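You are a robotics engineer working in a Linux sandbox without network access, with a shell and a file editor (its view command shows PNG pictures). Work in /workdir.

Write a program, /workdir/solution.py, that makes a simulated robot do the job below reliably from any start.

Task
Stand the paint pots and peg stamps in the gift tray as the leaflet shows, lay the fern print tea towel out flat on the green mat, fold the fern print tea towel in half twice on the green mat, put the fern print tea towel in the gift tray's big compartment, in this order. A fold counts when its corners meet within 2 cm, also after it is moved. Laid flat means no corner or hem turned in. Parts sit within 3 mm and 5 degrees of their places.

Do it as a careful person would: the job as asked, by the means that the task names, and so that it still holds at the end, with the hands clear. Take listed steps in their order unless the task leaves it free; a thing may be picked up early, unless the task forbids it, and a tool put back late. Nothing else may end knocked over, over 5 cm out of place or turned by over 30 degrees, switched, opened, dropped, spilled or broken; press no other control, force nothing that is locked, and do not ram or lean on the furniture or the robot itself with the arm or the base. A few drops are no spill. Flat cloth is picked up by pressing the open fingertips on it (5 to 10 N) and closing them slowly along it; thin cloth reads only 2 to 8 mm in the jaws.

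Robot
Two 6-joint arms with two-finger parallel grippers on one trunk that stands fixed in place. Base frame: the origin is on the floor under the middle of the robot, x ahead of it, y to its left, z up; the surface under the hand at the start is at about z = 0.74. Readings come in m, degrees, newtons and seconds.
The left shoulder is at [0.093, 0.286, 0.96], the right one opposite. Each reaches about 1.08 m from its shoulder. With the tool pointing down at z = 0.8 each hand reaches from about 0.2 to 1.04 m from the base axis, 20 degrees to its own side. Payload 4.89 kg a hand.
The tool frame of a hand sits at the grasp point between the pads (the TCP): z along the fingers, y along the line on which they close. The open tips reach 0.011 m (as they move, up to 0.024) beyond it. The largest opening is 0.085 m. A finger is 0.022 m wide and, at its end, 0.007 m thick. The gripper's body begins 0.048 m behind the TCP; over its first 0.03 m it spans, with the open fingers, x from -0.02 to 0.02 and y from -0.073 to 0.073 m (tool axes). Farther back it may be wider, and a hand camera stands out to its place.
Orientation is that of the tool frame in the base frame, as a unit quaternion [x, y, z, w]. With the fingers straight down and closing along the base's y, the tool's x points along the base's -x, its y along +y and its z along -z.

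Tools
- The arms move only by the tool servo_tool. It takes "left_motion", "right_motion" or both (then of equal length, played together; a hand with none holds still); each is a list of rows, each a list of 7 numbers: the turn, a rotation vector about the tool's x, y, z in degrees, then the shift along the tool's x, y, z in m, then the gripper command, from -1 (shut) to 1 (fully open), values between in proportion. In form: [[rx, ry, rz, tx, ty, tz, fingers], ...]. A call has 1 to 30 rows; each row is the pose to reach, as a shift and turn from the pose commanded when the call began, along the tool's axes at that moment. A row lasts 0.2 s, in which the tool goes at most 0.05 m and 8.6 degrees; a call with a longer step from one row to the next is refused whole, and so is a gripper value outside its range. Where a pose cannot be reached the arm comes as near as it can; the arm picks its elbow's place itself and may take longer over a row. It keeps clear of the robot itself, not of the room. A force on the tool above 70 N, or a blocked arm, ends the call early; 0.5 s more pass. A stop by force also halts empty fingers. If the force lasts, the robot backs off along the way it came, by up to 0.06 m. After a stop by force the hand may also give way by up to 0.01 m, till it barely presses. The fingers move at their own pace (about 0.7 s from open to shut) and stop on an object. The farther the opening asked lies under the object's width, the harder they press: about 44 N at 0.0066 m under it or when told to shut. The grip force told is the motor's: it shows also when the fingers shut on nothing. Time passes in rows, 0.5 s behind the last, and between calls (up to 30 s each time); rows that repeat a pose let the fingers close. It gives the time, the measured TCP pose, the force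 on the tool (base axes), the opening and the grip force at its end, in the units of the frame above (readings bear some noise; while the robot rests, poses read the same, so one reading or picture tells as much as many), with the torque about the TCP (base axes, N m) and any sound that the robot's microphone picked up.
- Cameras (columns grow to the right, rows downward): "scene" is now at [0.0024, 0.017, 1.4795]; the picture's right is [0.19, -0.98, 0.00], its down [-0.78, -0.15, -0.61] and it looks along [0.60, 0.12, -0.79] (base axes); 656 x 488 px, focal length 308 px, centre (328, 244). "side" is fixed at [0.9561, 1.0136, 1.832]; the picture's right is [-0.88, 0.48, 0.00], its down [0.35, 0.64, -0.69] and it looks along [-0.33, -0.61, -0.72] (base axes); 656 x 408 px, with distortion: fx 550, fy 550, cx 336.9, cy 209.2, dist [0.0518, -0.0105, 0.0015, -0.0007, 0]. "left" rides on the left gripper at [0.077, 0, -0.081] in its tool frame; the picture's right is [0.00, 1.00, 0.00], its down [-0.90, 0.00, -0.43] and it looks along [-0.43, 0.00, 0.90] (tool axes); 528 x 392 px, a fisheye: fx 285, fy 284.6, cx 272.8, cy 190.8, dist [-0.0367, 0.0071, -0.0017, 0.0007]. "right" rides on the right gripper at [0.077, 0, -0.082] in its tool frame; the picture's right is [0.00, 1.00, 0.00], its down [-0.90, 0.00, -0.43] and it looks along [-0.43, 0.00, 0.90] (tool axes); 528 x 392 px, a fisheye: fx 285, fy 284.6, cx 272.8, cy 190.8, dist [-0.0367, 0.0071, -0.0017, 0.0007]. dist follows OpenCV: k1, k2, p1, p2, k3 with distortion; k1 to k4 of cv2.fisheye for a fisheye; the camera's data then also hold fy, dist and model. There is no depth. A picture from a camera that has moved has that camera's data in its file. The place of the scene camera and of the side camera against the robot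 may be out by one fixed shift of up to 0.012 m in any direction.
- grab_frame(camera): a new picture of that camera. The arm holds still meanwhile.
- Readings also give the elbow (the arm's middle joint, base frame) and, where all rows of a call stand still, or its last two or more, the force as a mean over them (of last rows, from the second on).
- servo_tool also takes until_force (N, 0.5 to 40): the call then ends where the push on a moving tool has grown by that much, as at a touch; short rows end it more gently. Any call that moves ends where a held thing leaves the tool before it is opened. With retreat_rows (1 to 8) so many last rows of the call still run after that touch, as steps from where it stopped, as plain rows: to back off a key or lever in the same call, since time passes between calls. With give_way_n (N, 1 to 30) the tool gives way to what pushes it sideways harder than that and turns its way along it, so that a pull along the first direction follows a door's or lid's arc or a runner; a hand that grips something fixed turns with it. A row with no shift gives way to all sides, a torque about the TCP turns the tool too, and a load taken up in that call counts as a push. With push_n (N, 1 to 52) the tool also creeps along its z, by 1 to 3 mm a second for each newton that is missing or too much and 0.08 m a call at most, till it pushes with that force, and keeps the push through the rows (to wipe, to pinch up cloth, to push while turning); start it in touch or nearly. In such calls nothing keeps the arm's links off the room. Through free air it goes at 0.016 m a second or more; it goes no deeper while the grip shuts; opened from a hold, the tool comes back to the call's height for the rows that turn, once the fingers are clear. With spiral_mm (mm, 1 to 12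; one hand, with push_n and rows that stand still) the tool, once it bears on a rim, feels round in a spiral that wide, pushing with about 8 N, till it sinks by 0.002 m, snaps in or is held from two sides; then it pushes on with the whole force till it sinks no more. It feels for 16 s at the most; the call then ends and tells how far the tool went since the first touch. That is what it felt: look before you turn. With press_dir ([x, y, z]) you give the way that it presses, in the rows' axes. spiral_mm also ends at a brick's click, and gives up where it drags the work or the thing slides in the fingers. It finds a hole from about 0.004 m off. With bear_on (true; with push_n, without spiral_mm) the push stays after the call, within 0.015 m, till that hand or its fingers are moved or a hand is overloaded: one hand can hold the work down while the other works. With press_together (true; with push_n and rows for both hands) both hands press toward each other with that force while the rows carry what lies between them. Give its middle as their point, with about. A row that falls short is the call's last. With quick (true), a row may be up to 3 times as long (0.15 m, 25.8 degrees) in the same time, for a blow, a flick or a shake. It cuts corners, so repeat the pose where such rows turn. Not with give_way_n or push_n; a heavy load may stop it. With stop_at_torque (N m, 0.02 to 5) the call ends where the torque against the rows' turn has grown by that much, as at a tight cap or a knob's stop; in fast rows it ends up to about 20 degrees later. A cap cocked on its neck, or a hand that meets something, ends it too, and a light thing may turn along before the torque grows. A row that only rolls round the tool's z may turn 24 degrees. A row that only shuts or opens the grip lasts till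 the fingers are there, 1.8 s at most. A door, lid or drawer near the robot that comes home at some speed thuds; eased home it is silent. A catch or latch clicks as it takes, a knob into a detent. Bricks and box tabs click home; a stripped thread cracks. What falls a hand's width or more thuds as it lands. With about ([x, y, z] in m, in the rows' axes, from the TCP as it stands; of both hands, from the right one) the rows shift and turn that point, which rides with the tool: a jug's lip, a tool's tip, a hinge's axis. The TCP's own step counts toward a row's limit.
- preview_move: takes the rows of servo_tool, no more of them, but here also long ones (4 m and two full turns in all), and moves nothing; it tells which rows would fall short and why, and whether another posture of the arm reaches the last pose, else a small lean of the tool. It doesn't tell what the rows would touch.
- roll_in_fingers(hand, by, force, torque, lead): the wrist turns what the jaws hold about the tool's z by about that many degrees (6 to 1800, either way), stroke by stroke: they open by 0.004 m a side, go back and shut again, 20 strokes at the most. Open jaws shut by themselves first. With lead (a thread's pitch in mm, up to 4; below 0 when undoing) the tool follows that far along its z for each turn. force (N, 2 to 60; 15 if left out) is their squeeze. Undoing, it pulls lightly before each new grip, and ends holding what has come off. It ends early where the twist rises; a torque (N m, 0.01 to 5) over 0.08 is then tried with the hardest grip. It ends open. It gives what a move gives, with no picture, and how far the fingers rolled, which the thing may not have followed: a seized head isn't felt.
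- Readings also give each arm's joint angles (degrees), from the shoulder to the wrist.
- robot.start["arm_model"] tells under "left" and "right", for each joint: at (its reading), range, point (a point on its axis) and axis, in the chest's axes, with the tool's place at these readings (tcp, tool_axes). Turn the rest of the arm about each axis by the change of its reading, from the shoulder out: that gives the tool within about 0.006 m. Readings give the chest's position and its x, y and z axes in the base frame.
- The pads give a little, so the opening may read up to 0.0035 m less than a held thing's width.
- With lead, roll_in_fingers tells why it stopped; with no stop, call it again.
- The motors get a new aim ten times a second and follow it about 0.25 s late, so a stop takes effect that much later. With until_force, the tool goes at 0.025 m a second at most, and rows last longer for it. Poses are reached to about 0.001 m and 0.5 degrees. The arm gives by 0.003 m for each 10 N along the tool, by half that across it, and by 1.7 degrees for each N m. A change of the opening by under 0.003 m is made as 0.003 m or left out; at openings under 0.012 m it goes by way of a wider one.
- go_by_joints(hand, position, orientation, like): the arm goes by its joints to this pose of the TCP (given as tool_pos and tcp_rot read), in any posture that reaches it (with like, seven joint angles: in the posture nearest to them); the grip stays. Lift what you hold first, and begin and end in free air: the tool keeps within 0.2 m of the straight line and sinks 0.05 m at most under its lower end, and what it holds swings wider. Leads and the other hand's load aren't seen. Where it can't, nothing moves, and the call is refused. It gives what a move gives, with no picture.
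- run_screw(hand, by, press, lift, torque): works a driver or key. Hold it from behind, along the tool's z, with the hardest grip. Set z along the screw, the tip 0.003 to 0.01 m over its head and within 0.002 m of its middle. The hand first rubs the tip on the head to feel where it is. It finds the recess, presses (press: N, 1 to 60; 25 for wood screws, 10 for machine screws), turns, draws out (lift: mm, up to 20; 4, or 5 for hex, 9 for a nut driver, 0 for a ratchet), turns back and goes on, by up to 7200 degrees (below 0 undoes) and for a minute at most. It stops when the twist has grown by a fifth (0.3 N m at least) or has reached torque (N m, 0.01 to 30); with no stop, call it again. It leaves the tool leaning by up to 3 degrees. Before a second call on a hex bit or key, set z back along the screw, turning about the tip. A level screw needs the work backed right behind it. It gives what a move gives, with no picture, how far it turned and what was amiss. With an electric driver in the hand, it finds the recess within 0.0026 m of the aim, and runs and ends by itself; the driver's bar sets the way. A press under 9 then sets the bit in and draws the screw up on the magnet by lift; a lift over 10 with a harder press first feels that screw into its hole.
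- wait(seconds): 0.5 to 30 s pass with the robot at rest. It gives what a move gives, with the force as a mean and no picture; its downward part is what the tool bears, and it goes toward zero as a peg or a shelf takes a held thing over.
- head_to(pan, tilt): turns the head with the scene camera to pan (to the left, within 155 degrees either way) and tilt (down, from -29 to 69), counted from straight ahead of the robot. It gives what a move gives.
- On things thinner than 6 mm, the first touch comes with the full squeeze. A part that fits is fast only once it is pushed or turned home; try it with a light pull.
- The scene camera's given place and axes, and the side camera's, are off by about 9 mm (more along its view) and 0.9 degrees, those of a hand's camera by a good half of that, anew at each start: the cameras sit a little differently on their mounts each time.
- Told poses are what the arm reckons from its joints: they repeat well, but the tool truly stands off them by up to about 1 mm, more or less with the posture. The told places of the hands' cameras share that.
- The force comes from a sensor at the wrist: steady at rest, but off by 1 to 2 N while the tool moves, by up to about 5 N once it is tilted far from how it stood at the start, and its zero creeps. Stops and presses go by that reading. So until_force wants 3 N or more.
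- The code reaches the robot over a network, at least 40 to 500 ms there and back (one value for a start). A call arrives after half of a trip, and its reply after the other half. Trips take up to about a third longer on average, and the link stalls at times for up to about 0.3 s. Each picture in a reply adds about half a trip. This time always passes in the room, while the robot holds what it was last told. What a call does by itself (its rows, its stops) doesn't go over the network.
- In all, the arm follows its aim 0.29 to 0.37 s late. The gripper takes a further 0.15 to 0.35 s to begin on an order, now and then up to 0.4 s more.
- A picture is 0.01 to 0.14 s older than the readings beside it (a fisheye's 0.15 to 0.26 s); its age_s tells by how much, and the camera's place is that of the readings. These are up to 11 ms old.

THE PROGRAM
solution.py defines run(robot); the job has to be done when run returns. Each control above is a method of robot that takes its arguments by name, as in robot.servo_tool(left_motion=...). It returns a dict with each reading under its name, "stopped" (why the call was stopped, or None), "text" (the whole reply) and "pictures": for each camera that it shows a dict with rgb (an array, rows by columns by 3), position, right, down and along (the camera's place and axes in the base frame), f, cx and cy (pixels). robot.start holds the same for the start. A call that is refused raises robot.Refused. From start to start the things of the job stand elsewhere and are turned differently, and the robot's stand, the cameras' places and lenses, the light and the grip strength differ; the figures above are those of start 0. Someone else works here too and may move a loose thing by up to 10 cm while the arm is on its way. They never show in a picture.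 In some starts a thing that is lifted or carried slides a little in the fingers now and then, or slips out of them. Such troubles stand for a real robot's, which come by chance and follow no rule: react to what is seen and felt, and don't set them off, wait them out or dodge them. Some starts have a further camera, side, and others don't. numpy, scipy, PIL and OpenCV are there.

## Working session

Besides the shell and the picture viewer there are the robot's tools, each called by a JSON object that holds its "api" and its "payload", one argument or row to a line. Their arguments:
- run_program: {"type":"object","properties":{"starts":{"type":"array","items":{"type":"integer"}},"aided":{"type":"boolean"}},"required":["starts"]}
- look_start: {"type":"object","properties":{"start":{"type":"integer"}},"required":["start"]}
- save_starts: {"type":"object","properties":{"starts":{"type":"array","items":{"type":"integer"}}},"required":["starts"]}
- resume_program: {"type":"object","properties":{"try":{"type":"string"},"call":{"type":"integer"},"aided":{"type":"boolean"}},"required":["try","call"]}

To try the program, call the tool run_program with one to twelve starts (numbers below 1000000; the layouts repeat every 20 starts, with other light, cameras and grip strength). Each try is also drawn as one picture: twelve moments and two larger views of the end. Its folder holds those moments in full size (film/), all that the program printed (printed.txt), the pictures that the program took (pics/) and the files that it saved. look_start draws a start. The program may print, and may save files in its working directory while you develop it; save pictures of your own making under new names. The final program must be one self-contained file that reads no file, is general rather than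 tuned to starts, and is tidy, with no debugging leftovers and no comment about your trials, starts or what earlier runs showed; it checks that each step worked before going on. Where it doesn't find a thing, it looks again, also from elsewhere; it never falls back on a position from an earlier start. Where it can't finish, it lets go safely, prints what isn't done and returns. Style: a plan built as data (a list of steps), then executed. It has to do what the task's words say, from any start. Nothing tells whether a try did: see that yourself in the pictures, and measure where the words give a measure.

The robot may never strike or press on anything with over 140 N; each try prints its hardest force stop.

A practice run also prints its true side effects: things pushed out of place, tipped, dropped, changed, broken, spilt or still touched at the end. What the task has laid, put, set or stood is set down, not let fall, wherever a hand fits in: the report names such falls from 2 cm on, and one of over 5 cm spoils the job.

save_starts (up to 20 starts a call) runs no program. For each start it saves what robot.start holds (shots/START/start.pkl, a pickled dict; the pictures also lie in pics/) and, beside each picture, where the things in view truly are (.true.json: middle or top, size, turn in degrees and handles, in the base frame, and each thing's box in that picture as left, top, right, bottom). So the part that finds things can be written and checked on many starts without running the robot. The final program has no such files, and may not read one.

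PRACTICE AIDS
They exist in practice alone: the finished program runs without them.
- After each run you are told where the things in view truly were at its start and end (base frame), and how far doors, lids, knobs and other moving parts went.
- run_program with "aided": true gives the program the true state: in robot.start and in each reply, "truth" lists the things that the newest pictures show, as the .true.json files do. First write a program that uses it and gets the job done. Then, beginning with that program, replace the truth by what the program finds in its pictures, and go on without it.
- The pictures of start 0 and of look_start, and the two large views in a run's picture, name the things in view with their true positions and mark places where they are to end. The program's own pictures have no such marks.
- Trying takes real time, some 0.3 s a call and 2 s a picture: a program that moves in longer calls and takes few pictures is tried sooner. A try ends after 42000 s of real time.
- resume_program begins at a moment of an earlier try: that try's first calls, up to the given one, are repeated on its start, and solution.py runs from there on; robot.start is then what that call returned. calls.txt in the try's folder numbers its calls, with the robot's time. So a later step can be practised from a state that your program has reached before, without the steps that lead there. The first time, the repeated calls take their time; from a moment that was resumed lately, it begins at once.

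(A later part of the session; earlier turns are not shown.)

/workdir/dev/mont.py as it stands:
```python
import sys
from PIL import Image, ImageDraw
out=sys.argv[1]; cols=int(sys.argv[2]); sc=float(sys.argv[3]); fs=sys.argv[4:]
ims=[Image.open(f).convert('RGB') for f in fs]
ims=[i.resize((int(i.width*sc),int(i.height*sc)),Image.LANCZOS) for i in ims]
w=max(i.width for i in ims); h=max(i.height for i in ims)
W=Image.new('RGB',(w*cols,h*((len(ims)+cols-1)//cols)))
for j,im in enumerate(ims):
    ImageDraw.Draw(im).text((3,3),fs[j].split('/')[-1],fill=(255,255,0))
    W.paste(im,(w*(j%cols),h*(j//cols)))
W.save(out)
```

```bash
cd /workdir && cat src/a_head.py src/c_rig.py src/g_bench.py exp/t3.py src/z_dev.py src/z_dev2.py
```

```text
"""Packs the gift set: stands the pots and stamps in the tray, then spreads, folds and adds the towel.

Lengths are in metres and angles in degrees, in the robot's base frame.
"""
import functools

import cv2
import numpy as np
from scipy import ndimage
from scipy.optimize import least_squares
from scipy.sparse import coo_matrix, csgraph
from scipy.spatial.transform import Rotation

HANDS = ("left", "right")
UP = np.array([0.0, 0.0, 1.0])
TABLE = 0.74  # height of the table top
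WIDE = 0.085  # the largest opening


class Trouble(Exception):
    """A step didn't work out."""


# ---------------------------------------------------------------- geometry

def turn(axis, degrees):
    return Rotation.from_euler(axis, degrees, degrees=True).as_matrix()


def tool(yaw=0.0, pitch=0.0, roll=0.0):
    """Tool axes: fingers down and camera toward the robot at zero; pitch swings the tips away from the camera."""
    return turn("z", yaw) @ turn("y", -pitch) @ turn("x", roll) @ np.diag([-1.0, 1.0, -1.0])


def yaw_of(axes):
    return float(np.degrees(np.arctan2(-axes[0, 1], axes[1, 1])))


def between(first, last, share):
    """Tool axes part of the way from first to last, turning by way of zero yaw, where the wrist has room."""
    yaws = yaw_of(first), yaw_of(last)
    lean, last_lean = turn("z", -yaws[0]) @ first, turn("z", -yaws[1]) @ last
    change = Rotation.from_matrix(lean.T @ last_lean).as_rotvec()
    return turn("z", yaws[0] + share * (yaws[1] - yaws[0])) @ lean @ Rotation.from_rotvec(share * change).as_matrix()


def unit(v):
    v = np.asarray(v, float)
    return v / max(np.linalg.norm(v), 1e-12)


def heading(v):
    return float(np.degrees(np.arctan2(v[1], v[0])))


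def direction(degrees):
    return np.array([np.cos(np.radians(degrees)), np.sin(np.radians(degrees))])


def left_of(v):
    return np.array([-v[1], v[0]])


def wrap(degrees, period=360.0):
    return (degrees + period / 2) % period - period / 2


def at(xy, z):
    xy = np.asarray(xy, float)[..., :2]
    return np.concatenate([xy, np.broadcast_to(z, xy.shape[:-1])[..., None]], -1)


def distance(a, b):
    return float(np.linalg.norm(np.asarray(a) - np.asarray(b)))


def tip_reach(width):
    """How far the fingertips stand beyond the TCP at an opening."""
    return float(np.interp(width, [0.02, 0.03, 0.04, 0.06, WIDE], [0.0235, 0.023, 0.0218, 0.018, 0.0101]))


# ---------------------------------------------------------------- the robot

class Arm:
    """Kinematics of one arm, to tell beforehand which poses it reaches."""

    def __init__(self, model, chest):
        self.chest = np.array(chest, float)
        self.moving = [i for i, axis in enumerate(model["axis"]) if np.any(axis)]
        self.zero = np.array(model["at"], float)[self.moving]
        self.limits = np.array(model["range"], float)[self.moving]
        self.points = np.array(model["point"], float)[self.moving]
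        self.axes = np.array([unit(model["axis"][i]) for i in self.moving])
        self.tcp = np.array(model["tcp"], float)
        self.tool_axes = Rotation.from_matrix(np.array(model["tool_axes"], float).T).as_matrix()

    def forward(self, angles):
        turns = Rotation.from_rotvec(self.axes * (angles - self.zero)[:, None], degrees=True).as_matrix()
        axes, shift, joints, lines = np.eye(3), self.chest, [], []
        for point, axis, step in zip(self.points, self.axes, turns):
            joints.append(axes @ point + shift)
            lines.append(axes @ axis)
            axes = axes @ step
            shift = joints[-1] - axes @ point
        return axes @ self.tcp + shift, axes @ self.tool_axes, np.array(joints), np.array(lines)

    def solve(self, place, axes, seed):
        """Joint angles for a pose in the posture of seed, or None."""
        angles = np.array(seed, float)
        for _ in range(60):
            tcp, tool_axes, joints, lines = self.forward(angles)
            error = np.r_[place - tcp, 0.3 * Rotation.from_matrix(axes @ tool_axes.T).as_rotvec()]
            if np.linalg.norm(error) < 3e-4:
                return angles
            jacobian = np.r_[np.cross(lines, tcp - joints).T, 0.3 * lines.T]
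            step = np.degrees(np.linalg.solve(jacobian.T @ jacobian + 1e-4 * np.eye(6), jacobian.T @ error))
            angles += step * min(1.0, 20 / np.abs(step).max())
        return None

    def room(self, angles):
        """Degrees left before a joint's end, a stretched elbow or a straight wrist."""
        if angles is None:
            return -90.0
        ends = np.minimum(angles - self.limits[:, 0], self.limits[:, 1] - angles).min()
        return float(min(ends, angles[2] - 12, angles[4] - 15, 165 - angles[4]))


class Rig:
    """Moves the hands to poses in the base frame and takes pictures."""

    def __init__(self, robot):
        self.robot = robot
        self.reading = robot.start
        self.arms = {h: Arm(robot.start["arm_model"][h], robot.start["chest position"]) for h in HANDS}
        self.aim = {h: self.pose(h) for h in HANDS}
        self.opening = {h: WIDE for h in HANDS}
        self.mount = {h: np.zeros(6) for h in HANDS}
        self.balance = {h: np.ones(3) for h in HANDS}

    def pose(self, hand):
        return (np.array(self.reading[hand + "_tool_pos"], float),
                Rotation.from_quat(self.reading[hand + "_tcp_rot"]).as_matrix())

    def width(self, hand):
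        return self.reading[hand + "_grip_width"]

    def force(self, hand):
        return np.array(self.reading[hand + "_wrist_force"], float)

    def joints(self, hand):
        return np.array(self.reading[hand + "_joint angles"], float)[self.arms[hand].moving]

    def room(self, hand, place, axes):
        arm = self.arms[hand]
        return arm.room(arm.solve(np.asarray(place, float), axes, arm.zero))

    def picture(self, hand):
        picture = Picture(self.robot.grab_frame(camera=hand)["pictures"][hand], self.mount[hand], self.balance[hand])
        picture.hide_gripper(*self.pose(hand), self.width(hand))
        return picture

    def play(self, tracks, **options):
        """Sends each hand through its list of (place, axes, opening); gives why it stopped, or None."""
        length = max(len(track) for track in tracks.values())
        tracks = {h: track + track[-1:] * (length - len(track)) for h, track in tracks.items()}
        for first in range(0, length, 30):
            motions = {}
            for hand, track in tracks.items():
                origin, frame = self.aim[hand]
                motions[hand + "_motion"] = [
                    np.r_[Rotation.from_matrix(frame.T @ axes).as_rotvec(degrees=True), frame.T @ (place - origin),
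                          np.clip(2 * opening / WIDE - 1, -1, 1)].tolist()
                    for place, axes, opening in track[first:first + 30]]
            self.reading = self.robot.servo_tool(**motions, **options)
            stopped = self.reading["stopped"]
            for hand, track in tracks.items():
                place, axes, self.opening[hand] = track[first:first + 30][-1]
                if not stopped and "push_n" not in options and distance(self.pose(hand)[0], place) > 0.012:
                    stopped = "fell short"
            for hand, track in tracks.items():
                self.follow(hand, *track[first:first + 30][-1][:2], bool(stopped or "push_n" in options))
            if stopped:
                return stopped
        return None

    def follow(self, hand, place, axes, cut_short):
        """Keeps the record of the commanded pose, from which rows count, in line with the readings."""
        now, now_axes = self.pose(hand)
        twist = Rotation.from_matrix(axes.T @ now_axes).as_rotvec()
        twist_share = 1.0 if np.linalg.norm(twist) > np.radians(1.2) else 0.0 if cut_short else 0.25
        share = 1.0 if cut_short or distance(now, place) > 0.002 else 0.25
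        self.aim[hand] = (place + share * (now - place), axes @ Rotation.from_rotvec(twist_share * twist).as_matrix())

    def track(self, hand, poses, step=0.045, rows=1):
        """Rows along straight legs through (place, axes, opening) poses; None keeps a value."""
        (place, axes), opening, track = self.aim[hand], self.opening[hand], []
        for pose in poses:
            pose = tuple(pose) + (None,) * (3 - len(pose))
            goal = place if pose[0] is None else np.asarray(pose[0], float)
            goal_axes = axes if pose[1] is None else pose[1]
            opening = opening if pose[2] is None else pose[2]
            angle = 10 * Rotation.from_matrix(axes.T @ between(axes, goal_axes, 0.1)).magnitude()
            count = int(max(rows, np.ceil(distance(goal, place) / step), np.ceil(angle / 0.135)))
            track += [(place + (goal - place) * k / count, between(axes, goal_axes, k / count), opening)
                      for k in range(1, count + 1)]
            place, axes = goal, goal_axes
        return track

    def go(self, hand, *poses, step=0.045, rest=0, **options):
        """Moves one hand through the poses and rests for some rows."""
        track = self.track(hand, poses, step)
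        return self.play({hand: track + track[-1:] * rest}, **options)

    def grip(self, hand, opening):
        return self.go(hand, (None, None, opening))

    def rise(self, hand, z, **options):
        place = self.aim[hand][0]
        return self.go(hand, (at(place, z),), **options) if place[2] < z - 0.001 else None

    def move(self, step=0.045, rest=0, options=None, **goals):
        """Moves the hands together, each to a (place, axes, opening), and rests for some rows."""
        rows = max(len(self.track(h, [goal], step)) for h, goal in goals.items())
        tracks = {h: self.track(h, [goal], step, rows) for h, goal in goals.items()}
        return self.play({h: t + t[-1:] * rest for h, t in tracks.items()}, **(options or {}))


# ---------------------------------------------------------------- getting one's bearings

SIDE = {"left": 1, "right": -1}
OTHER = {"left": "right", "right": "left"}
CRUISE = TABLE + 0.15  # a height of the TCP that clears everything on the table


class Bench:
    """The robot at its table, and what it knows of the things on it."""

    def __init__(self, robot):
        self.rig = Rig(robot)
        self.mat = self.tray = None
        self.loose = {}
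        self.packed = []

    def get_bearings(self):
        """Finds the mat, calibrates the hand cameras on its edges and finds the tray."""
        rig, views, mat = self.rig, {h: [] for h in HANDS}, None
        for ahead, aside in ((0.6, 0.33), (0.75, 0.22), (0.5, 0.22)):
            rig.move(rest=1, **{h: ([ahead, SIDE[h] * aside, 1.1], tool(0, -15), WIDE) for h in HANDS})
            for hand in HANDS:
                views[hand].append(rig.picture(hand))
            mat = sight_mat(views["left"] + views["right"])
            if mat is not None and mat.half.min() > 0.16:
                break
        if mat is None:
            raise Trouble("the green mat isn't to be seen")
        for back, aside, height, yaw, pitch in ((0.06, 0.2, 0.24, 0, -15), (0.1, 0.22, 0.17, 80, -10), (0.1, 0.22, 0.17, -80, -10)):
            rig.move(rest=1, **{h: (at(mat.point([-back, SIDE[h] * aside]), TABLE + height), tool(SIDE[h] * yaw, pitch))
                                for h in HANDS})
            for hand in HANDS:
                views[hand].append(rig.picture(hand))
        for hand in HANDS:
            rig.balance[hand] = white_balance(views[hand], mat)
            for picture in views[hand]:
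                picture.balance = rig.balance[hand]
        self.mat, rig.mount, misfit = calibrate(views, mat)
        if misfit > 1.0:
            raise Trouble("the hand cameras don't agree on the mat's edges")
        self.tray = sight_tray(views["left"], self.mat.point([0, 0.4]))

    def parking(self, hand):
        return at(self.mat.point([-0.1, SIDE[hand] * 0.42]), TABLE + 0.24), tool(0, -10)

    def park(self, hand):
        place = self.rig.aim[hand][0]
        if distance(place, self.parking(hand)[0]) > 0.01 and self.rig.go(hand, (at(place, max(place[2], CRUISE)),), self.parking(hand)):
            self.rig.go(hand, self.parking(hand))

    def make_way(self, hand, spot):
        """Parks the other hand if it is near where this one is going."""
        if SIDE[hand] * (spot[1] - self.rig.aim[OTHER[hand]][0][1]) < 0.4:
            self.park(OTHER[hand])

    def travel(self, hand, place, axes, opening=None):
        """Takes a hand up, across and down to a pose."""
        self.make_way(hand, place)
        start, legs = self.rig.aim[hand][0], []
        if distance(start[:2], place[:2]) > 0.04:
            legs += [(at(start, CRUISE),)] * int(start[2] < CRUISE - 0.002)
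            legs += [(at(place, CRUISE), axes, opening)] * int(place[2] < CRUISE - 0.002)
        return self.rig.go(hand, *legs, (place, axes, opening), rest=1)

    def look(self, hand, spot, height=0.26, yaw=0.0):
        """A picture from above a spot on the table, or from as near to it as the hand gets."""
        axes = tool(yaw, -12)
        place = at(np.asarray(spot, float) + 0.05 * direction(yaw), TABLE + height)
        for _ in range(12):
            if self.rig.room(hand, place, axes) > 4:
                break
            place = place + at(0.03 * unit(self.parking(hand)[0][:2] - place[:2]), 0.0)
        self.travel(hand, place, axes, WIDE)
        return self.rig.picture(hand)

    def let_go(self):
        """Sets down whatever the hands hold, opens them and lifts them clear."""
        rig = self.rig
        for hand in HANDS:
            if rig.width(hand) > rig.opening[hand] + 0.001 and rig.opening[hand] < 0.04:
                rig.go(hand, (at(rig.aim[hand][0], TABLE + 0.03),), step=0.005, until_force=5)
            if rig.opening[hand] < 0.05:
                rig.grip(hand, 0.052)
            rig.rise(hand, CRUISE)


@guarded
def run(robot):
    bench = Bench(Spy(robot)); cloth = Cloth(bench)
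    bench.get_bearings(); log('mat', bench.mat.centre * 1000, bench.mat.yaw, bench.mat.half * 1000)
    try: Spreader(cloth).spread(); print('flat')
    except Trouble as e: print(e)
# ======== development hooks
import json as _json, time as _time, pickle as _pickle
np.set_printoptions(precision=1, suppress=True, linewidth=200)
_log = open('log.txt', 'w')
TRUTH = {}
_state = dict(n=0, calls=0, t0=_time.time())
def log(*a):
    print(f"[{_state.get('t', 0):6.1f} c{_state['calls']}]", *a, file=_log, flush=True)
class Spy:
    def __init__(self, robot):
        self._r = robot; self.start = robot.start; self.Refused = robot.Refused; self.note(robot.start)
    def note(self, rep):
        tr = rep.get('truth') or []
        for t in (tr['things'] if isinstance(tr, dict) else tr): TRUTH[t['name']] = t
        if 't' in rep: _state['t'] = rep['t']
    def __getattr__(self, name):
        f = getattr(self._r, name)
        def call(**k):
            rep = f(**k); _state['calls'] += 1; self.note(rep); self.last = rep
            if rep.get('stopped') or 'spiral_mm' in k or 'ound' in rep.get('text', ''):
                hands = [h for h in HANDS if h + '_motion' in k]
                log('   stop:', str(rep.get('stopped')).split('; the commanded')[0].replace('the force on the tool changed by as much as was asked', 'touch')[:300], [l for l in rep['text'].split('\n') if 'ound' in l or 'spiral' in l or 'felt' in l][:2] if not rep.get('stopped') else '',
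                    *[(np.round(rep[h + '_tool_pos'], 4).tolist(), rep[h + '_wrist_force'], rep[h + '_grip_width']) for h in hands])
            return rep
        return call
_picture = Rig.picture
def _spy_picture(self, hand):
    p = _picture(self, hand); d = self.robot.last['pictures'][hand]
    _state['n'] += 1; name = f"p{_state['n']:03d}_{hand}"; p.name = name
    cv2.imwrite(name + '.png', p.rgb[..., ::-1])
    j = {k: (v.tolist() if hasattr(v, 'tolist') else v) for k, v in d.items() if k != 'rgb'}
    j.update(tcp=self.pose(hand)[0].tolist(), tcp_axes=self.pose(hand)[1].tolist(), width=self.width(hand), mount=self.mount[hand].tolist(), balance=self.balance[hand].tolist(), truth=TRUTH)
    _json.dump(j, open(name + '.json', 'w')); log('   pic', name)
    return p
Rig.picture = _spy_picture
def true_of(name):
    for n, t in TRUTH.items():
        if n.split()[0] == name.split()[0] and n.split()[-1] == name.split()[-1]: return t
def show(v):
    if isinstance(v, Part):
        t = true_of(v.name); e = f" err {(v.centre - t['centre']) * 1000} tilt {t['tilt']}" if t else ''
        return f"<{v.name} {'L%d' % heading(v.axis) if v.lying else 'S' if v.axis[2] > 0 else 'UPSIDE'} {np.round(v.centre * 1000)}{e}>"
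    if isinstance(v, Picture): return getattr(v, 'name', 'pic')
    if isinstance(v, np.ndarray): return str(v * 1000) if v.ndim == 1 and v.size < 7 else f'arr{v.shape}'
    if isinstance(v, (list, tuple)): return '(' + ', '.join(show(x) for x in v[:8]) + ')'
    if isinstance(v, float): return f'{v:.4g}'
    return str(v)[:100] if isinstance(v, (str, int, bool, np.bool_, type(None), dict)) else type(v).__name__
def trace(cls, *names):
    for n in names:
        def wrapper(self, *a, _f=getattr(cls, n), _n=n, **k):
            log(_n, show(a))
            try: r = _f(self, *a, **k)
            except Trouble as e: log(_n, 'TROUBLE', e); raise
            if r is not None: log('  ', _n, '->', show(r))
            return r
        setattr(cls, n, wrapper)
def draw_outline(o, pictures, name, marks=()):
    ims = [o.chart.view(p, p.rgb, TABLE) for p in pictures]
    im = np.ascontiguousarray(ims[0][..., ::-1]).copy()
    clear = o.chart.view(pictures[0], pictures[0].clear.astype(np.float32), TABLE) > 0.99
    for p, i in list(zip(pictures, ims))[1:]:
        c = o.chart.view(p, p.clear.astype(np.float32), TABLE) > 0.99
        im[c & ~clear] = i[..., ::-1][c & ~clear]; clear |= c
    im = np.ascontiguousarray(im.transpose(1, 0, 2)[::-1, ::-1]); H, W = im.shape[:2]
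    def px(p):
        c = o.chart.index(p); return int(round(W - 1 - c[1])), int(round(H - 1 - c[0]))
    for p, h in zip(o.points, o.heights):
        cv2.circle(im, px(p), 1, (255, 0, 0) if h < 0.004 else (0, 255, 255) if h < 0.008 else (0, 128, 255) if h < 0.015 else (0, 0, 255), -1)
    for c in o.corners:
        if c.flaw < 5:
            cv2.circle(im, px(c.tip), 3, (255, 0, 255), -1)
            cv2.putText(im, f'{c.flaw:.1f}', px(c.tip - 0.012 * c.inward), 0, 0.5, (255, 255, 255), 1, cv2.LINE_AA)
        if c.flaw < 2.5:
            for w in (1, -1): cv2.circle(im, px(o.hem(c, w)[-1, :2]), 4, (0, 255, 0), 1)
    t = TRUTH.get('fern print tea towel')
    for k, c in enumerate(t['own_corners'] if t else []):
        cv2.drawMarker(im, px(np.array(c[:2])), (0, 0, 0), cv2.MARKER_TILTED_CROSS, 9, 1)
        cv2.putText(im, f"{'abcd'[k]}{(c[2] - .74) * 1000:.0f}", px(np.array(c[:2]) + [-0.012, 0]), 0, 0.45, (0, 0, 160), 1, cv2.LINE_AA)
    for m in marks: cv2.drawMarker(im, px(m), (0, 0, 255), cv2.MARKER_CROSS, 12, 2)
    cv2.putText(im, f'area {o.area / LONG / SHORT:.2f}', (W - 110, 14), 0, 0.5, (0, 0, 0), 1, cv2.LINE_AA)
    cv2.imwrite(name, im)
def towel_truth():
    t = TRUTH.get('fern print tea towel')
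    if not t: return ''
    C = np.array(t['own_corners'])
    return f"T {np.round(C * 1000).astype(int).tolist()} open {t['lies_open']} top {t['top_z']} sides {np.round(np.linalg.norm(C - np.roll(C, -1, 0), axis=1) * 1000).astype(int).tolist()}"
_outline_init = Outline.__init__
def _spy_outline(self, pictures, mat):
    _outline_init(self, pictures, mat); _state['o'] = _state.get('o', 0) + 1; _state['outline'] = self
    name = f"o{_state['o']:02d}"; draw_outline(self, pictures, name + '.png')
    _json.dump(dict(pics=[p.name for p in pictures], mat=[mat.centre.tolist(), mat.yaw, mat.half.tolist()]), open(name + '.json', 'w'))
    log(name, f'area {self.area / LONG / SHORT:.2f}', [round(c.flaw, 1) for c in self.corners[:4]], np.round(np.array(cv2.minAreaRect(self.points.astype(np.float32))[1]) * 1000), towel_truth())
Outline.__init__ = _spy_outline
trace(Cloth, 'trail', 'lay', 'smooth_out', 'put_down')
_pinch = Cloth.pinch
def _spy_pinch(self, hand, grip, *a):
    name = f"o{_state['o']:02d}.png"; im = cv2.imread(name); o = _state['outline']; H, W = im.shape[:2]
    def px(p):
        c = o.chart.index(p); return int(round(W - 1 - c[1])), int(round(H - 1 - c[0]))
    for s in (-1, 1):
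        m = grip.start + s * (grip.span / 2 + 0.003) * grip.along
        cv2.line(im, px(m - 0.011 * left_of(grip.along)), px(m + 0.011 * left_of(grip.along)), (0, 160, 0) if hand == 'left' else (160, 0, 160), 3)
    cv2.imwrite(name, im); t = _state['t']
    try: _pinch(self, hand, grip, *a)
    finally: log('pinch', hand, grip.spot * 1000, 'yaw %.0f' % yaw_of(self.rig.aim[hand][1]), 'tilt %.0f' % np.degrees(np.arccos(min(1, -self.rig.aim[hand][1][2, 2]))), 'w', self.rig.width(hand), 'took %.0f' % (_state['t'] - t))
Cloth.pinch = _spy_pinch
_stretch = Cloth.stretch
def _spy_stretch(self, longest):
    d = distance(self.tips('left'), self.tips('right')); _stretch(self, longest)
    log('stretch %.3f -> %.3f of %.3f' % (d, distance(self.tips('left'), self.tips('right')), longest), {h: (self.rig.width(h), float(self.rig.force(h)[1])) for h in HANDS})
Cloth.stretch = _spy_stretch
_check = Cloth.check
def _spy_check(self, stopped):
    try: _check(self, stopped)
    except Trouble as e: log('   CHECK', e, {h: (self.rig.width(h), (self.rig.pose(h)[0] * 1000).round().tolist()) for h in self.held}, str(stopped)[:80]); raise
Cloth.check = _spy_check
def guarded(f):
    def run(robot):
        import traceback
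        try: f(robot)
        except Exception: log(traceback.format_exc()); print('CRASH', traceback.format_exc().strip().split('\n')[-1])
        print('t', _state.get('t'), 'real', round(_time.time() - _state['t0']))
    return run
```

```bash
cd /workdir && cat build.sh dev/tl.sh && ./build.sh exp/t3.py && python3 -c "import ast;ast.parse(open('solution.py').read())" && wc solution.py
```

```text
#!/bin/bash
# usage: build.sh exp/file.py  (dev build)
cd /workdir; cat src/[a-x]_*.py src/z_dev.py src/z_dev2.py $1 > solution.py; python -m py_compile solution.py && wc -l solution.py
#!/bin/bash
# towel log + montage of outlines: tl.sh run_dir [scale] [cols]
grep -v '  pic\|stop: touch' $1/log.txt | sed 's/T \[\[.*\]\] open/open/; s/top 0\.[0-9]* //' | cut -c1-170
python dev/mont.py dev/m.png ${3:-4} ${2:-0.75} $1/o*.png
1706 solution.py
 1706 10840 90465 solution.py
```

{"api": "run_program", "payload": {
  "starts": [0,4,7,8,17,18],
  "aided": true
}}

```text
start 0: the program ran to its end; ended at 406 s after 169 calls; force stops 0; side effects: none; picture: runs/021_start0/film.png
truly, at the start (base frame, m): gift tray middle [0.612, 0.49, 0.754], turned -98.0 degrees; teal fabric paint pot middle [0.612, -0.24, 0.771], turned -87.0 degrees; yellow fabric paint pot middle [0.47, -0.307, 0.771], turned 51.0 degrees; pink fabric paint pot middle [0.711, -0.329, 0.771], turned -5.0 degrees; blue fabric paint pot middle [0.679, -0.273, 0.771], turned -115.0 degrees; green peg stamp middle [0.555, -0.323, 0.771], turned 93.0 degrees; red peg stamp middle [0.611, -0.309, 0.771], turned 152.0 degrees; black peg stamp middle [0.55, -0.244, 0.771], turned 173.0 degrees; fern print tea towel middle [0.574, -0.001, 0.761], its own corners [[0.685, 0.059,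 0.75], [0.612, -0.033, 0.741], [0.479, -0.048, 0.741], [0.48, 0.116, 0.744]], 24% lying open; green mat top [0.575, 0.07, 0.74], turned -90.0 degrees; gift tray's big compartment top [0.552, 0.498, 0.745], turned -98.0 degrees; small parts board middle [0.584, -0.282, 0.744], turned -87.0 degrees; gift set leaflet middle [0.902, 0.068, 0.873], turned -89.0 degrees
truly, at the end (base frame, m): gift tray middle [0.612, 0.49, 0.754], turned -98.0 degrees; teal fabric paint pot middle [0.612, -0.24, 0.771], turned -87.0 degrees; yellow fabric paint pot middle [0.47, -0.307, 0.771], turned 51.0 degrees; pink fabric paint pot middle [0.711, -0.329, 0.771], turned -5.0 degrees; blue fabric paint pot middle [0.679, -0.273, 0.771], turned -115.0 degrees; green peg stamp middle [0.555, -0.323, 0.771], turned 93.0 degrees; red peg stamp middle [0.611, -0.309, 0.771], turned 152.0 degrees; black peg stamp middle [0.55, -0.244, 0.771], turned 173.0 degrees; fern print tea towel middle [0.554, 0.078, 0.742], its own corners [[0.696, 0.296, 0.743], [0.691, -0.131, 0.741], [0.403, -0.139, 0.741], [0.418, 0.263, 0.741]], 98% lying open; green mat top [0.575, 0.07, 0.74], turned -90.0 degrees; gift tray's big compartment top [0.552, 0.498, 0.745], turned -98.0 degrees; small parts board middle [0.584, -0.282, 0.744], turned -87.0 degrees
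the towel doesn't lie flat
t 405.8 real 1523

start 4: the program ran to its end; ended at 371 s after 175 calls; force stops 0; side effects: none; picture: runs/021_start4/film.png
truly, at the start (base frame, m): gift tray middle [0.587, 0.496, 0.754], turned -75.0 degrees; teal fabric paint pot middle [0.572, -0.236, 0.771], turned -7.0 degrees; yellow fabric paint pot middle [0.462, -0.217, 0.771], turned -4.0 degrees; pink fabric paint pot middle [0.615, -0.414, 0.758], turned -3.0 degrees; blue fabric paint pot middle [0.68, -0.33, 0.771], turned -90.0 degrees; green peg stamp middle [0.564, -0.349, 0.771], turned -86.0 degrees; red peg stamp middle [0.68, -0.25, 0.771], turned 130.0 degrees; black peg stamp middle [0.611, -0.308, 0.771], turned -166.0 degrees; fern print tea towel middle [0.616, 0.024, 0.76], its own corners [[0.723, 0.07, 0.748], [0.658, -0.019, 0.741], [0.546, -0.062, 0.741], [0.553, 0.159, 0.741]], 24% lying open; green mat top [0.575, 0.07, 0.74], turned -90.0 degrees; gift tray's big compartment top [0.529, 0.48, 0.745], turned -75.0 degrees; small parts board middle [0.585, -0.29, 0.744], turned -90.0 degrees
truly, at the end (base frame, m): gift tray middle [0.587, 0.496, 0.754], turned -75.0 degrees; teal fabric paint pot middle [0.572, -0.236, 0.771], turned -7.0 degrees; yellow fabric paint pot middle [0.462, -0.217, 0.771], turned -4.0 degrees; pink fabric paint pot middle [0.615, -0.414, 0.758], turned -3.0 degrees; blue fabric paint pot middle [0.68, -0.33, 0.771], turned -90.0 degrees; green peg stamp middle [0.564, -0.349, 0.771], turned -86.0 degrees; red peg stamp middle [0.68, -0.25, 0.771], turned 130.0 degrees; black peg stamp middle [0.611, -0.308, 0.771], turned -166.0 degrees; fern print tea towel middle [0.548, 0.068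, 0.741], its own corners [[0.685, 0.289, 0.742], [0.691, -0.137, 0.741], [0.404, -0.147, 0.741], [0.399, 0.272, 0.743]], 98% lying open; green mat top [0.575, 0.07, 0.74], turned -90.0 degrees; gift tray's big compartment top [0.529, 0.48, 0.745], turned -75.0 degrees; small parts board middle [0.585, -0.29, 0.744], turned -90.0 degrees
the towel doesn't lie flat
t 371.5 real 1338

start 7: the program ran to its end; ended at 322 s after 144 calls; force stops 0; side effects: none; picture: runs/021_start7/film.png
truly, at the start (base frame, m): gift tray middle [0.734, 0.566, 0.754], turned 127.0 degrees; teal fabric paint pot middle [0.715, -0.302, 0.771], turned -99.0 degrees; yellow fabric paint pot middle [0.58, -0.334, 0.771], turned -135.0 degrees; pink fabric paint pot middle [0.577, -0.232, 0.771], turned -84.0 degrees; blue fabric paint pot middle [0.761, -0.367, 0.771], turned 17.0 degrees; green peg stamp middle [0.657, -0.354, 0.771], turned -16.0 degrees; red peg stamp middle [0.761, -0.235, 0.771], turned -138.0 degrees; black peg stamp middle [0.656, -0.263, 0.771], turned 1.0 degrees; fern print tea towel middle [0.668, 0.006, 0.758], its own corners [[0.771, 0.07, 0.753], [0.707, -0.028, 0.741], [0.635, -0.099, 0.741], [0.66, 0.118, 0.765]], 26% lying open; green mat top [0.675, 0.07, 0.74], turned -90.0 degrees; gift tray's big compartment top [0.782, 0.601, 0.745], turned 127.0 degrees; small parts board middle [0.685, -0.29, 0.744], turned -90.0 degrees
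truly, at the end (base frame, m): gift tray middle [0.734, 0.566, 0.754], turned 127.0 degrees; teal fabric paint pot middle [0.715, -0.302, 0.771], turned -99.0 degrees; yellow fabric paint pot middle [0.58, -0.334, 0.771], turned -135.0 degrees; pink fabric paint pot middle [0.577, -0.232, 0.771], turned -84.0 degrees; blue fabric paint pot middle [0.761, -0.367, 0.771], turned 17.0 degrees; green peg stamp middle [0.657, -0.354, 0.771], turned -16.0 degrees; red peg stamp middle [0.761, -0.235, 0.771], turned -138.0 degrees; black peg stamp middle [0.656, -0.263, 0.771], turned 1.0 degrees; fern print tea towel middle [0.678, 0.071, 0.742], its own corners [[0.808, 0.262, 0.741], [0.805, -0.117, 0.741], [0.529, -0.147, 0.741], [0.555, 0.274, 0.753]], 94% lying open; green mat top [0.675, 0.07, 0.74], turned -90.0 degrees; gift tray's big compartment top [0.782, 0.601, 0.745], turned 127.0 degrees; small parts board middle [0.685, -0.29, 0.744], turned -90.0 degrees; gift set leaflet middle [1.024, 0.077, 0.873], turned -95.0 degrees
the towel doesn't lie flat
t 321.8 real 1357

start 8: the program ran to its end; ended at 305 s after 136 calls; force stops 0; side effects: gift towel is still touched; picture: runs/021_start8/film.png
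truly, at the start (base frame, m): gift tray middle [0.841, 0.408, 0.754], turned 87.0 degrees; teal fabric paint pot middle [0.815, -0.35, 0.771], turned -90.0 degrees; yellow fabric paint pot middle [0.676, -0.521, 0.758], turned 177.0 degrees; pink fabric paint pot middle [0.611, -0.338, 0.758], turned -92.0 degrees; blue fabric paint pot middle [0.848, -0.469, 0.771], turned 28.0 degrees; green peg stamp middle [0.789, -0.444, 0.771], turned 111.0 degrees; red peg stamp middle [0.88, -0.35, 0.771], turned 130.0 degrees; black peg stamp middle [0.748, -0.339, 0.771], turned 160.0 degrees; fern print tea towel middle [0.756, -0.104, 0.759], its own corners [[0.861, -0.022, 0.758], [0.814, -0.134, 0.741], [0.706, -0.188, 0.741], [0.668, 0.026, 0.741]], 31% lying open; green mat top [0.775, -0.03, 0.74], turned -90.0 degrees; gift tray's big compartment top [0.901, 0.405, 0.745], turned 87.0 degrees; small parts board middle [0.785, -0.39, 0.744], turned -90.0 degrees
truly, at the end (base frame, m): gift tray middle [0.841, 0.408, 0.754], turned 87.0 degrees; teal fabric paint pot middle [0.815, -0.35, 0.771], turned -90.0 degrees; yellow fabric paint pot middle [0.676, -0.521, 0.758], turned 177.0 degrees; pink fabric paint pot middle [0.611, -0.338, 0.758], turned -92.0 degrees; blue fabric paint pot middle [0.848, -0.469, 0.771], turned 28.0 degrees; green peg stamp middle [0.789, -0.444, 0.771], turned 111.0 degrees; red peg stamp middle [0.88, -0.35, 0.771], turned 130.0 degrees; black peg stamp middle [0.748, -0.339, 0.771], turned 160.0 degrees; fern print tea towel middle [0.75, 0.095, 0.757], its own corners [[0.718, 0.257, 0.817], [0.704, 0.002, 0.743], [0.748, -0.131, 0.746], [0.807, 0.074, 0.77]], 37% lying open; green mat top [0.775, -0.03, 0.74], turned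 -90.0 degrees; gift tray's big compartment top [0.901, 0.405, 0.745], turned 87.0 degrees; small parts board middle [0.785, -0.39, 0.744], turned -90.0 degrees
the towel doesn't lie flat
t 304.7 real 1213

start 17: the program ran to its end; ended at 297 s after 139 calls; force stops 1, the hardest at 72 N; side effects: gift towel is still touched; picture: runs/021_start17/film.png
truly, at the start (base frame, m): gift tray middle [0.775, 0.519, 0.754], turned 101.0 degrees; teal fabric paint pot middle [0.765, -0.25, 0.771], turned -90.0 degrees; yellow fabric paint pot middle [0.563, -0.394, 0.758], turned -59.0 degrees; pink fabric paint pot middle [0.617, -0.161, 0.758], turned -4.0 degrees; blue fabric paint pot middle [0.799, -0.335, 0.771], turned -15.0 degrees; green peg stamp middle [0.736, -0.312, 0.771], turned -105.0 degrees; red peg stamp middle [0.7, -0.365, 0.771], turned 138.0 degrees; black peg stamp middle [0.703, -0.25, 0.771], turned 170.0 degrees; fern print tea towel middle [0.703, 0.005, 0.756], its own corners [[0.804, 0.092, 0.741], [0.76, -0.022, 0.741], [0.616, -0.08, 0.741], [0.645, 0.094, 0.753]], 31% lying open; green mat top [0.725, 0.07, 0.74], turned -90.0 degrees; gift tray's big compartment top [0.834, 0.531, 0.745], turned 101.0 degrees; small parts board middle [0.735, -0.29, 0.744], turned -90.0 degrees
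truly, at the end (base frame, m): gift tray middle [0.775, 0.519, 0.754], turned 101.0 degrees; teal fabric paint pot middle [0.765, -0.251, 0.771], turned -90.0 degrees; yellow fabric paint pot middle [0.563, -0.394, 0.758], turned -59.0 degrees; pink fabric paint pot middle [0.584, -0.209, 0.758], turned 133.0 degrees; blue fabric paint pot middle [0.8, -0.336, 0.771], turned -14.0 degrees; green peg stamp middle [0.736, -0.313, 0.771], turned -104.0 degrees; red peg stamp middle [0.701, -0.366, 0.771], turned 139.0 degrees; black peg stamp middle [0.703, -0.251, 0.771], turned 170.0 degrees; fern print tea towel middle [0.596, 0.091, 0.746], its own corners [[0.59, 0.318, 0.758], [0.739, 0.012, 0.741], [0.57, -0.165, 0.748], [0.726, 0.179, 0.741]], 49% lying open; green mat top [0.725, 0.07, 0.74], turned -90.0 degrees; gift tray's big compartment top [0.834, 0.531, 0.745], turned 101.0 degrees; small parts board middle [0.735, -0.291, 0.744], turned -89.0 degrees
a hand didn't get there with the towel; looking again
the towel doesn't lie flat
t 296.9 real 1203

start 18: the program ran to its end; ended at 316 s after 137 calls; force stops 0; side effects: gift towel is still touched; picture: runs/021_start18/film.png
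truly, at the start (base frame, m): gift tray middle [0.708, 0.36, 0.754], turned -86.0 degrees; teal fabric paint pot middle [0.715, -0.4, 0.771], turned -90.0 degrees; yellow fabric paint pot middle [0.598, -0.47, 0.771], turned -37.0 degrees; pink fabric paint pot middle [0.511, -0.397, 0.758], turned -92.0 degrees; blue fabric paint pot middle [0.718, -0.452, 0.771], turned 87.0 degrees; green peg stamp middle [0.691, -0.508, 0.771], turned -92.0 degrees; red peg stamp middle [0.78, -0.4, 0.771], turned 130.0 degrees; black peg stamp middle [0.653, -0.4, 0.771], turned 170.0 degrees; fern print tea towel middle [0.67, -0.13, 0.759], its own corners [[0.783, -0.069, 0.755], [0.721, -0.169, 0.741], [0.631, -0.229, 0.741], [0.614, -0.003, 0.741]], 26% lying open; green mat top [0.675, -0.08, 0.74], turned -90.0 degrees; gift tray's big compartment top [0.649, 0.356, 0.745], turned -86.0 degrees; small parts board middle [0.685, -0.44, 0.744], turned -90.0 degrees
truly, at the end (base frame, m): gift tray middle [0.708, 0.36, 0.754], turned -86.0 degrees; teal fabric paint pot middle [0.715, -0.4, 0.771], turned -90.0 degrees; yellow fabric paint pot middle [0.598, -0.47, 0.771], turned -37.0 degrees; pink fabric paint pot middle [0.511, -0.397, 0.758], turned -92.0 degrees; blue fabric paint pot middle [0.718, -0.452, 0.771], turned 87.0 degrees; green peg stamp middle [0.691, -0.508, 0.771], turned -92.0 degrees; red peg stamp middle [0.78, -0.4, 0.771], turned 130.0 degrees; black peg stamp middle [0.653, -0.4, 0.771], turned 170.0 degrees; fern print tea towel middle [0.662, 0.011, 0.759], its own corners [[0.682, 0.231, 0.813], [0.699, -0.055, 0.747], [0.632, -0.218, 0.741], [0.661, 0.031, 0.748]], 43% lying open; green mat top [0.675, -0.08, 0.74], turned -90.0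 degrees; gift tray's big compartment top [0.649, 0.356, 0.745], turned -86.0 degrees; small parts board middle [0.685, -0.44, 0.744], turned -90.0 degrees; gift set leaflet middle [1.02, -0.034, 0.873], turned -82.0 degrees
the towel doesn't lie flat
t 316.3 real 1190
```

```bash
cd /workdir && dev/tl.sh runs/021_start0 0.7 4
```

```text
[  15.1 c12] mat [574.8  70.5] 0.06572509246264886 [189.5 259. ]
[  27.6 c19] o01 area 0.23 [3.7, 4.5, 5.4, 5.6] [205. 222.] open 0.24 sides [118, 134, 164, 213]
[  42.5 c23] pinch left [510.9  85.8] yaw 67 tilt 0 w 0.0025 took 15
[  42.5 c23] trail (left, [  529.  -1311.6])
[  60.5 c31] o02 area 0.35 [0.7, 1.2, 2.7, 2.8] [378. 179.] open 0.33 sides [68, 101, 348, 269]
[  79.4 c35] pinch right [634.9  98.8] yaw -10 tilt 0 w 0.0025 took 19
[  87.9 c38]    stop: stopped in row 13 (right hand): touch  ([0.575, 0.2264, 1.1434], [-0.1, -2.5, 0.0], 0.0021) ([0.5748, -0.0849, 1.1425], [0.2, 2.4, -0.8], 0.0025)
[  89.0 c39] stretch 0.263 -> 0.308 of 0.500 {'left': (0.0021, -1.9), 'right': (0.0025, 1.3)}
[  89.0 c39] lay (1, 0.282, -0.012)
[ 111.1 c52] o03 area 0.68 [0.3, 0.9, 2.2, 4.7] [361. 286.] open 0.67 sides [358, 206, 350, 270]
[ 130.6 c56] pinch left [634.7 187.5] yaw -7 tilt 0 w 0.0025 took 20
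[ 143.0 c59]    stop: stopped in row 30 (right hand): touch  ([0.5747, 0.3084, 1.1433], [-0.3, -3.2, -0.5], 0.0025) ([0.5755, -0.1692, 1.1428], [0.3, 3.4, -0.6], 0.0025)
[ 144.1 c60] stretch 0.330 -> 0.474 of 0.500 {'left': (0.0025, -2.4), 'right': (0.0025, 2.6)}
[ 144.1 c60] lay (1, 0.282, -0.012)
[ 166.1 c73] o04 area 0.46 [1.0, 1.5, 1.9, 2.1] [495. 202.] open 0.45 sides [375, 221, 335, 184]
[ 181.2 c77] pinch right [549.5  22.2] yaw 27 tilt 0 w 0.0025 took 15
[ 189.8 c80]    stop: stopped in row 13 (left hand): touch  ([0.5742, 0.2448, 1.1441], [-0.1, -2.8, 0.0], 0.0025) ([0.5753, -0.1046, 1.143], [0.4, 2.7, -0.4], 0.0025)
[ 190.9 c81] stretch 0.298 -> 0.346 of 0.500 {'left': (0.0025, -0.8), 'right': (0.0025, 0.6)}
[ 190.9 c81] lay (-1, 0.282, -0.012)
[ 201.2 c85] smooth_out ()
[ 219.2 c96] o05 area 0.99 [0.2, 0.4, 0.5, 2.5] [440. 297.] open 0.97 sides [419, 281, 427, 287]
[ 230.5 c100] pinch right [ 436.2 -105.7] yaw -0 tilt 0 w 0.0025 took 11
[ 241.4 c104] pinch left [439.4 225.9] yaw 2 tilt 0 w 0.0025 took 11
[ 249.1 c107]    stop: stopped in row 9 (right hand): touch  ([0.5741, 0.2445, 1.1426], [0.0, -2.5, 0.1], 0.0025) ([0.5749, -0.1045, 1.1431], [0.8, 2.9, -0.5], 0.0021)
[ 250.2 c108] stretch 0.317 -> 0.345 of 0.500 {'left': (0.0025, -0.7), 'right': (0.0021, 0.5)}
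[ 250.2 c108] lay (1, 0.282, -0.012)
[ 260.3 c112] smooth_out ()
[ 278.6 c123] o06 area 0.99 [0.3, 0.4, 0.5, 2.0] [440. 297.] open 0.97 sides [424, 281, 431, 291]
[ 290.6 c127] pinch right [419.1 -97.6] yaw -2 tilt 0 w 0.0025 took 12
[ 311.1 c131] pinch left [420.4 237.4] yaw 2 tilt 0 w 0.0025 took 20
[ 319.4 c134]    stop: stopped in row 12 (left hand): touch  ([0.5745, 0.2538, 1.1423], [-0.1, -3.1, -0.2], 0.0025) ([0.5749, -0.1116, 1.1438], [0.3, 3.1, -0.7], 0.0021)
[ 320.5 c135] stretch 0.319 -> 0.362 of 0.500 {'left': (0.0025, -0.7), 'right': (0.0021, 0.5)}
[ 320.5 c135] lay (1, 0.282, -0.012)
[ 330.6 c139] smooth_out ()
[ 354.2 c150] o07 area 0.99 [0.4, 0.4, 1.4, 2.1] [296. 439.] open 0.97 sides [426, 282, 403, 287]
[ 369.8 c154] pinch left [417.8 212.2] yaw 1 tilt 0 w 0.0025 took 16
[ 380.1 c158] pinch right [ 420.2 -105.8] yaw -2 tilt 0 w 0.0025 took 10
[ 387.6 c161]    stop: stopped in row 9 (left hand): touch  ([0.5752, 0.237, 1.1434], [-0.5, -2.6, 0.0], 0.0025) ([0.5747, -0.0963, 1.1437], [0.6, 2.9, -0.5], 0.0025)
[ 388.7 c162] stretch 0.304 -> 0.330 of 0.500 {'left': (0.0025, -1.3), 'right': (0.0025, 1.0)}
[ 388.7 c162] lay (1, 0.282, -0.012)
[ 398.8 c166] smooth_out ()
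```

View /workdir/dev/m.png

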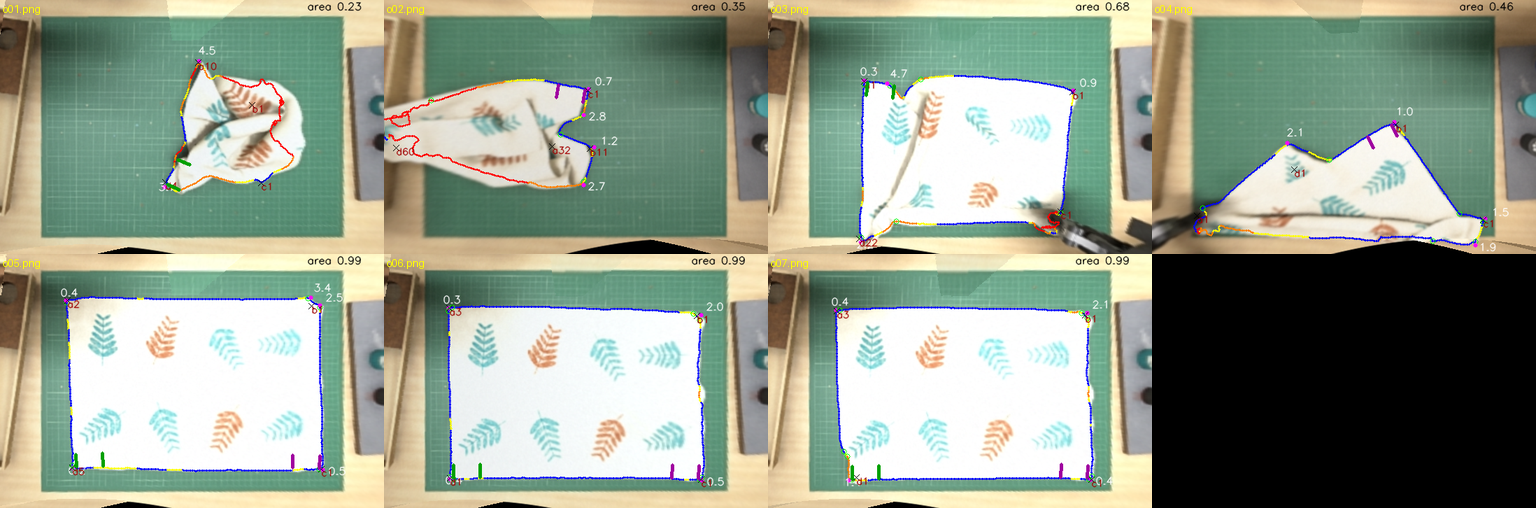

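```bash
cd /workdir && for s in 4 7; do dev/tl.sh runs/021_start$s | grep -v 'stop: \|trail\|smooth\|mat '; echo; done; python dev/mont.py dev/m.png 4 0.7 runs/021_start4/o*.png runs/021_start4/o07.png runs/021_start7/o*.png
```

```text
[  23.6 c19] o01 area 0.24 [1.8, 2.4, 2.5, 3.1] [208. 213.] open 0.24 sides [110, 120, 221, 192]
[  33.5 c23] pinch left [569.8 116.1] yaw 35 tilt 0 w 0.0027 took 10
[  49.8 c31] o02 area 0.37 [0.6, 2.7, 5.5, 5.8] [185. 414.] open 0.36 sides [205, 220, 185, 208]
[  63.0 c35] pinch right [630.7  50.9] yaw -35 tilt 0 w 0.0025 took 13
[  73.9 c39] stretch 0.309 -> 0.411 of 0.500 {'left': (0.0027, -1.6), 'right': (0.0025, 1.5)}
[  73.9 c39] lay (1, 0.282, -0.012)
[  93.2 c52] o03 area 0.54 [0.5, 0.7, 3.7, 5.2] [406. 288.] open 0.53 sides [378, 219, 329, 284]
[ 106.4 c56] pinch left [616.2 140. ] yaw -26 tilt 0 w 0.0027 took 13
[ 114.0 c60] stretch 0.322 -> 0.346 of 0.500 {'left': (0.0027, -1.0), 'right': (0.0025, 0.8)}
[ 114.0 c60] lay (-1, 0.282, -0.012)
[ 139.2 c75] o04 area 1.00 [0.2, 0.2, 0.8, 2.5] [301. 437.] open 0.99 sides [416, 271, 432, 288]
[ 157.2 c79] pinch right [440.8 -96.1] yaw 3 tilt 0 w 0.0027 took 18
[ 167.0 c83] pinch left [437.  237.8] yaw -1 tilt 0 w 0.0025 took 10
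[ 175.0 c87] stretch 0.318 -> 0.348 of 0.500 {'left': (0.0025, -0.5), 'right': (0.0027, 1.7)}
[ 175.0 c87] lay (1, 0.282, -0.012)
[ 201.0 c102] o05 area 1.01 [0.2, 0.4, 0.7, 2.5] [298. 438.] open 0.99 sides [418, 275, 433, 288]
[ 214.2 c106] pinch right [423.  -97.1] yaw -0 tilt 0 w 0.0027 took 13
[ 229.2 c110] pinch left [417.9 239.7] yaw -1 tilt 0 w 0.002 took 15
[ 237.2 c114] stretch 0.323 -> 0.351 of 0.500 {'left': (0.002, -1.3), 'right': (0.0025, 1.4)}
[ 237.2 c114] lay (1, 0.282, -0.012)
[ 262.7 c129] o06 area 1.01 [0.4, 0.6, 0.8, 2.7] [299. 439.] open 0.98 sides [418, 277, 424, 291]
[ 276.6 c133] pinch right [ 424.3 -102.3] yaw -1 tilt 0 w 0.0025 took 14
[ 285.9 c137] pinch left [418.6 233.2] yaw 8 tilt 0 w 0.0025 took 9
[ 293.7 c141] stretch 0.322 -> 0.347 of 0.500 {'left': (0.0025, -1.5), 'right': (0.0025, 1.1)}
[ 293.7 c141] lay (1, 0.282, -0.012)
[ 319.0 c156] o07 area 1.01 [0.3, 0.6, 0.9, 2.7] [300. 440.] open 1.0 sides [419, 277, 429, 292]
[ 333.5 c160] pinch right [420.3 -99.4] yaw -3 tilt 0 w 0.0025 took 14
[ 347.3 c164] pinch left [414.5 237.8] yaw 4 tilt 0 w 0.0025 took 14
[ 355.5 c168] stretch 0.323 -> 0.355 of 0.500 {'left': (0.0025, -1.5), 'right': (0.0025, 1.5)}
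[ 355.5 c168] lay (1, 0.282, -0.012)

[  27.7 c19] o01 area 0.26 [3.5, 3.8, 4.0, 5.9] [220. 202.] open 0.26 sides [118, 101, 220, 122]
[  37.8 c23] pinch left [640.5  79.3] yaw -4 tilt 0 w 0.0031 took 10
[  55.5 c31] o02 area 0.41 [2.7, 2.8, 3.5, 4.5] [481. 179.] open 0.39 sides [384, 189, 277, 113]
[  70.0 c35] pinch right [558.4  -5.7] yaw 12 tilt 0 w 0.0037 took 14
[  81.1 c39] stretch 0.378 -> 0.464 of 0.500 {'left': (0.0031, -1.1), 'right': (0.0037, 1.9)}
[  81.1 c39] lay (1, 0.282, -0.012)
[ 103.5 c52] o03 area 0.54 [0.1, 0.2, 3.1, 5.2] [230. 454.] open 0.54 sides [378, 191, 421, 256]
[ 114.4 c56] pinch left [667.4 146.2] yaw -19 tilt 0 w 0.0025 took 11
[ 123.2 c60] stretch 0.326 -> 0.363 of 0.500 {'left': (0.0025, -1.2), 'right': (0.0031, 1.3)}
[ 123.2 c60] lay (-1, 0.282, -0.012)
[ 151.1 c75] o04 area 0.49 [0.5, 1.7, 4.8, 5.6] [271. 428.] open 0.48 sides [406, 204, 269, 258]
[ 166.0 c79] pinch left [811.4 237. ] yaw 3 tilt 0 w 0.0028 took 15
[ 184.3 c87] o05 area 0.42 [0.2, 2.9, 3.0, 3.2] [479. 182.] open 0.39 sides [275, 186, 302, 157]
[ 199.0 c91] pinch right [603.   -3.7] yaw 4 tilt 0 w 0.0028 took 15
[ 211.2 c95] stretch 0.366 -> 0.485 of 0.500 {'left': (0.0028, -2.3), 'right': (0.0028, 2.6)}
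[ 211.2 c95] lay (1, 0.282, -0.012)
[ 233.4 c108] o06 area 0.54 [1.1, 2.5, 3.0, 3.4] [235. 484.] open 0.53 sides [378, 284, 369, 243]
[ 248.5 c112] pinch left [522.5 243.4] yaw 36 tilt 0 w 0.0028 took 15
[ 259.1 c116] stretch 0.402 -> 0.469 of 0.500 {'left': (0.0019, -2.4), 'right': (0.0028, 2.7)}
[ 259.1 c116] lay (1, 0.282, -0.012)
[ 280.9 c129] o07 area 0.56 [0.9, 1.0, 2.6, 3.3] [492. 237.] open 0.56 sides [380, 286, 368, 241]
[ 295.7 c133] pinch right [685.6  42.8] yaw 50 tilt 0 w 0.0028 took 15
[ 304.7 c137] stretch 0.295 -> 0.332 of 0.500 {'left': (0.0019, -1.6), 'right': (0.0025, 1.0)}
[ 304.7 c137] lay (-1, 0.282, -0.012)
```

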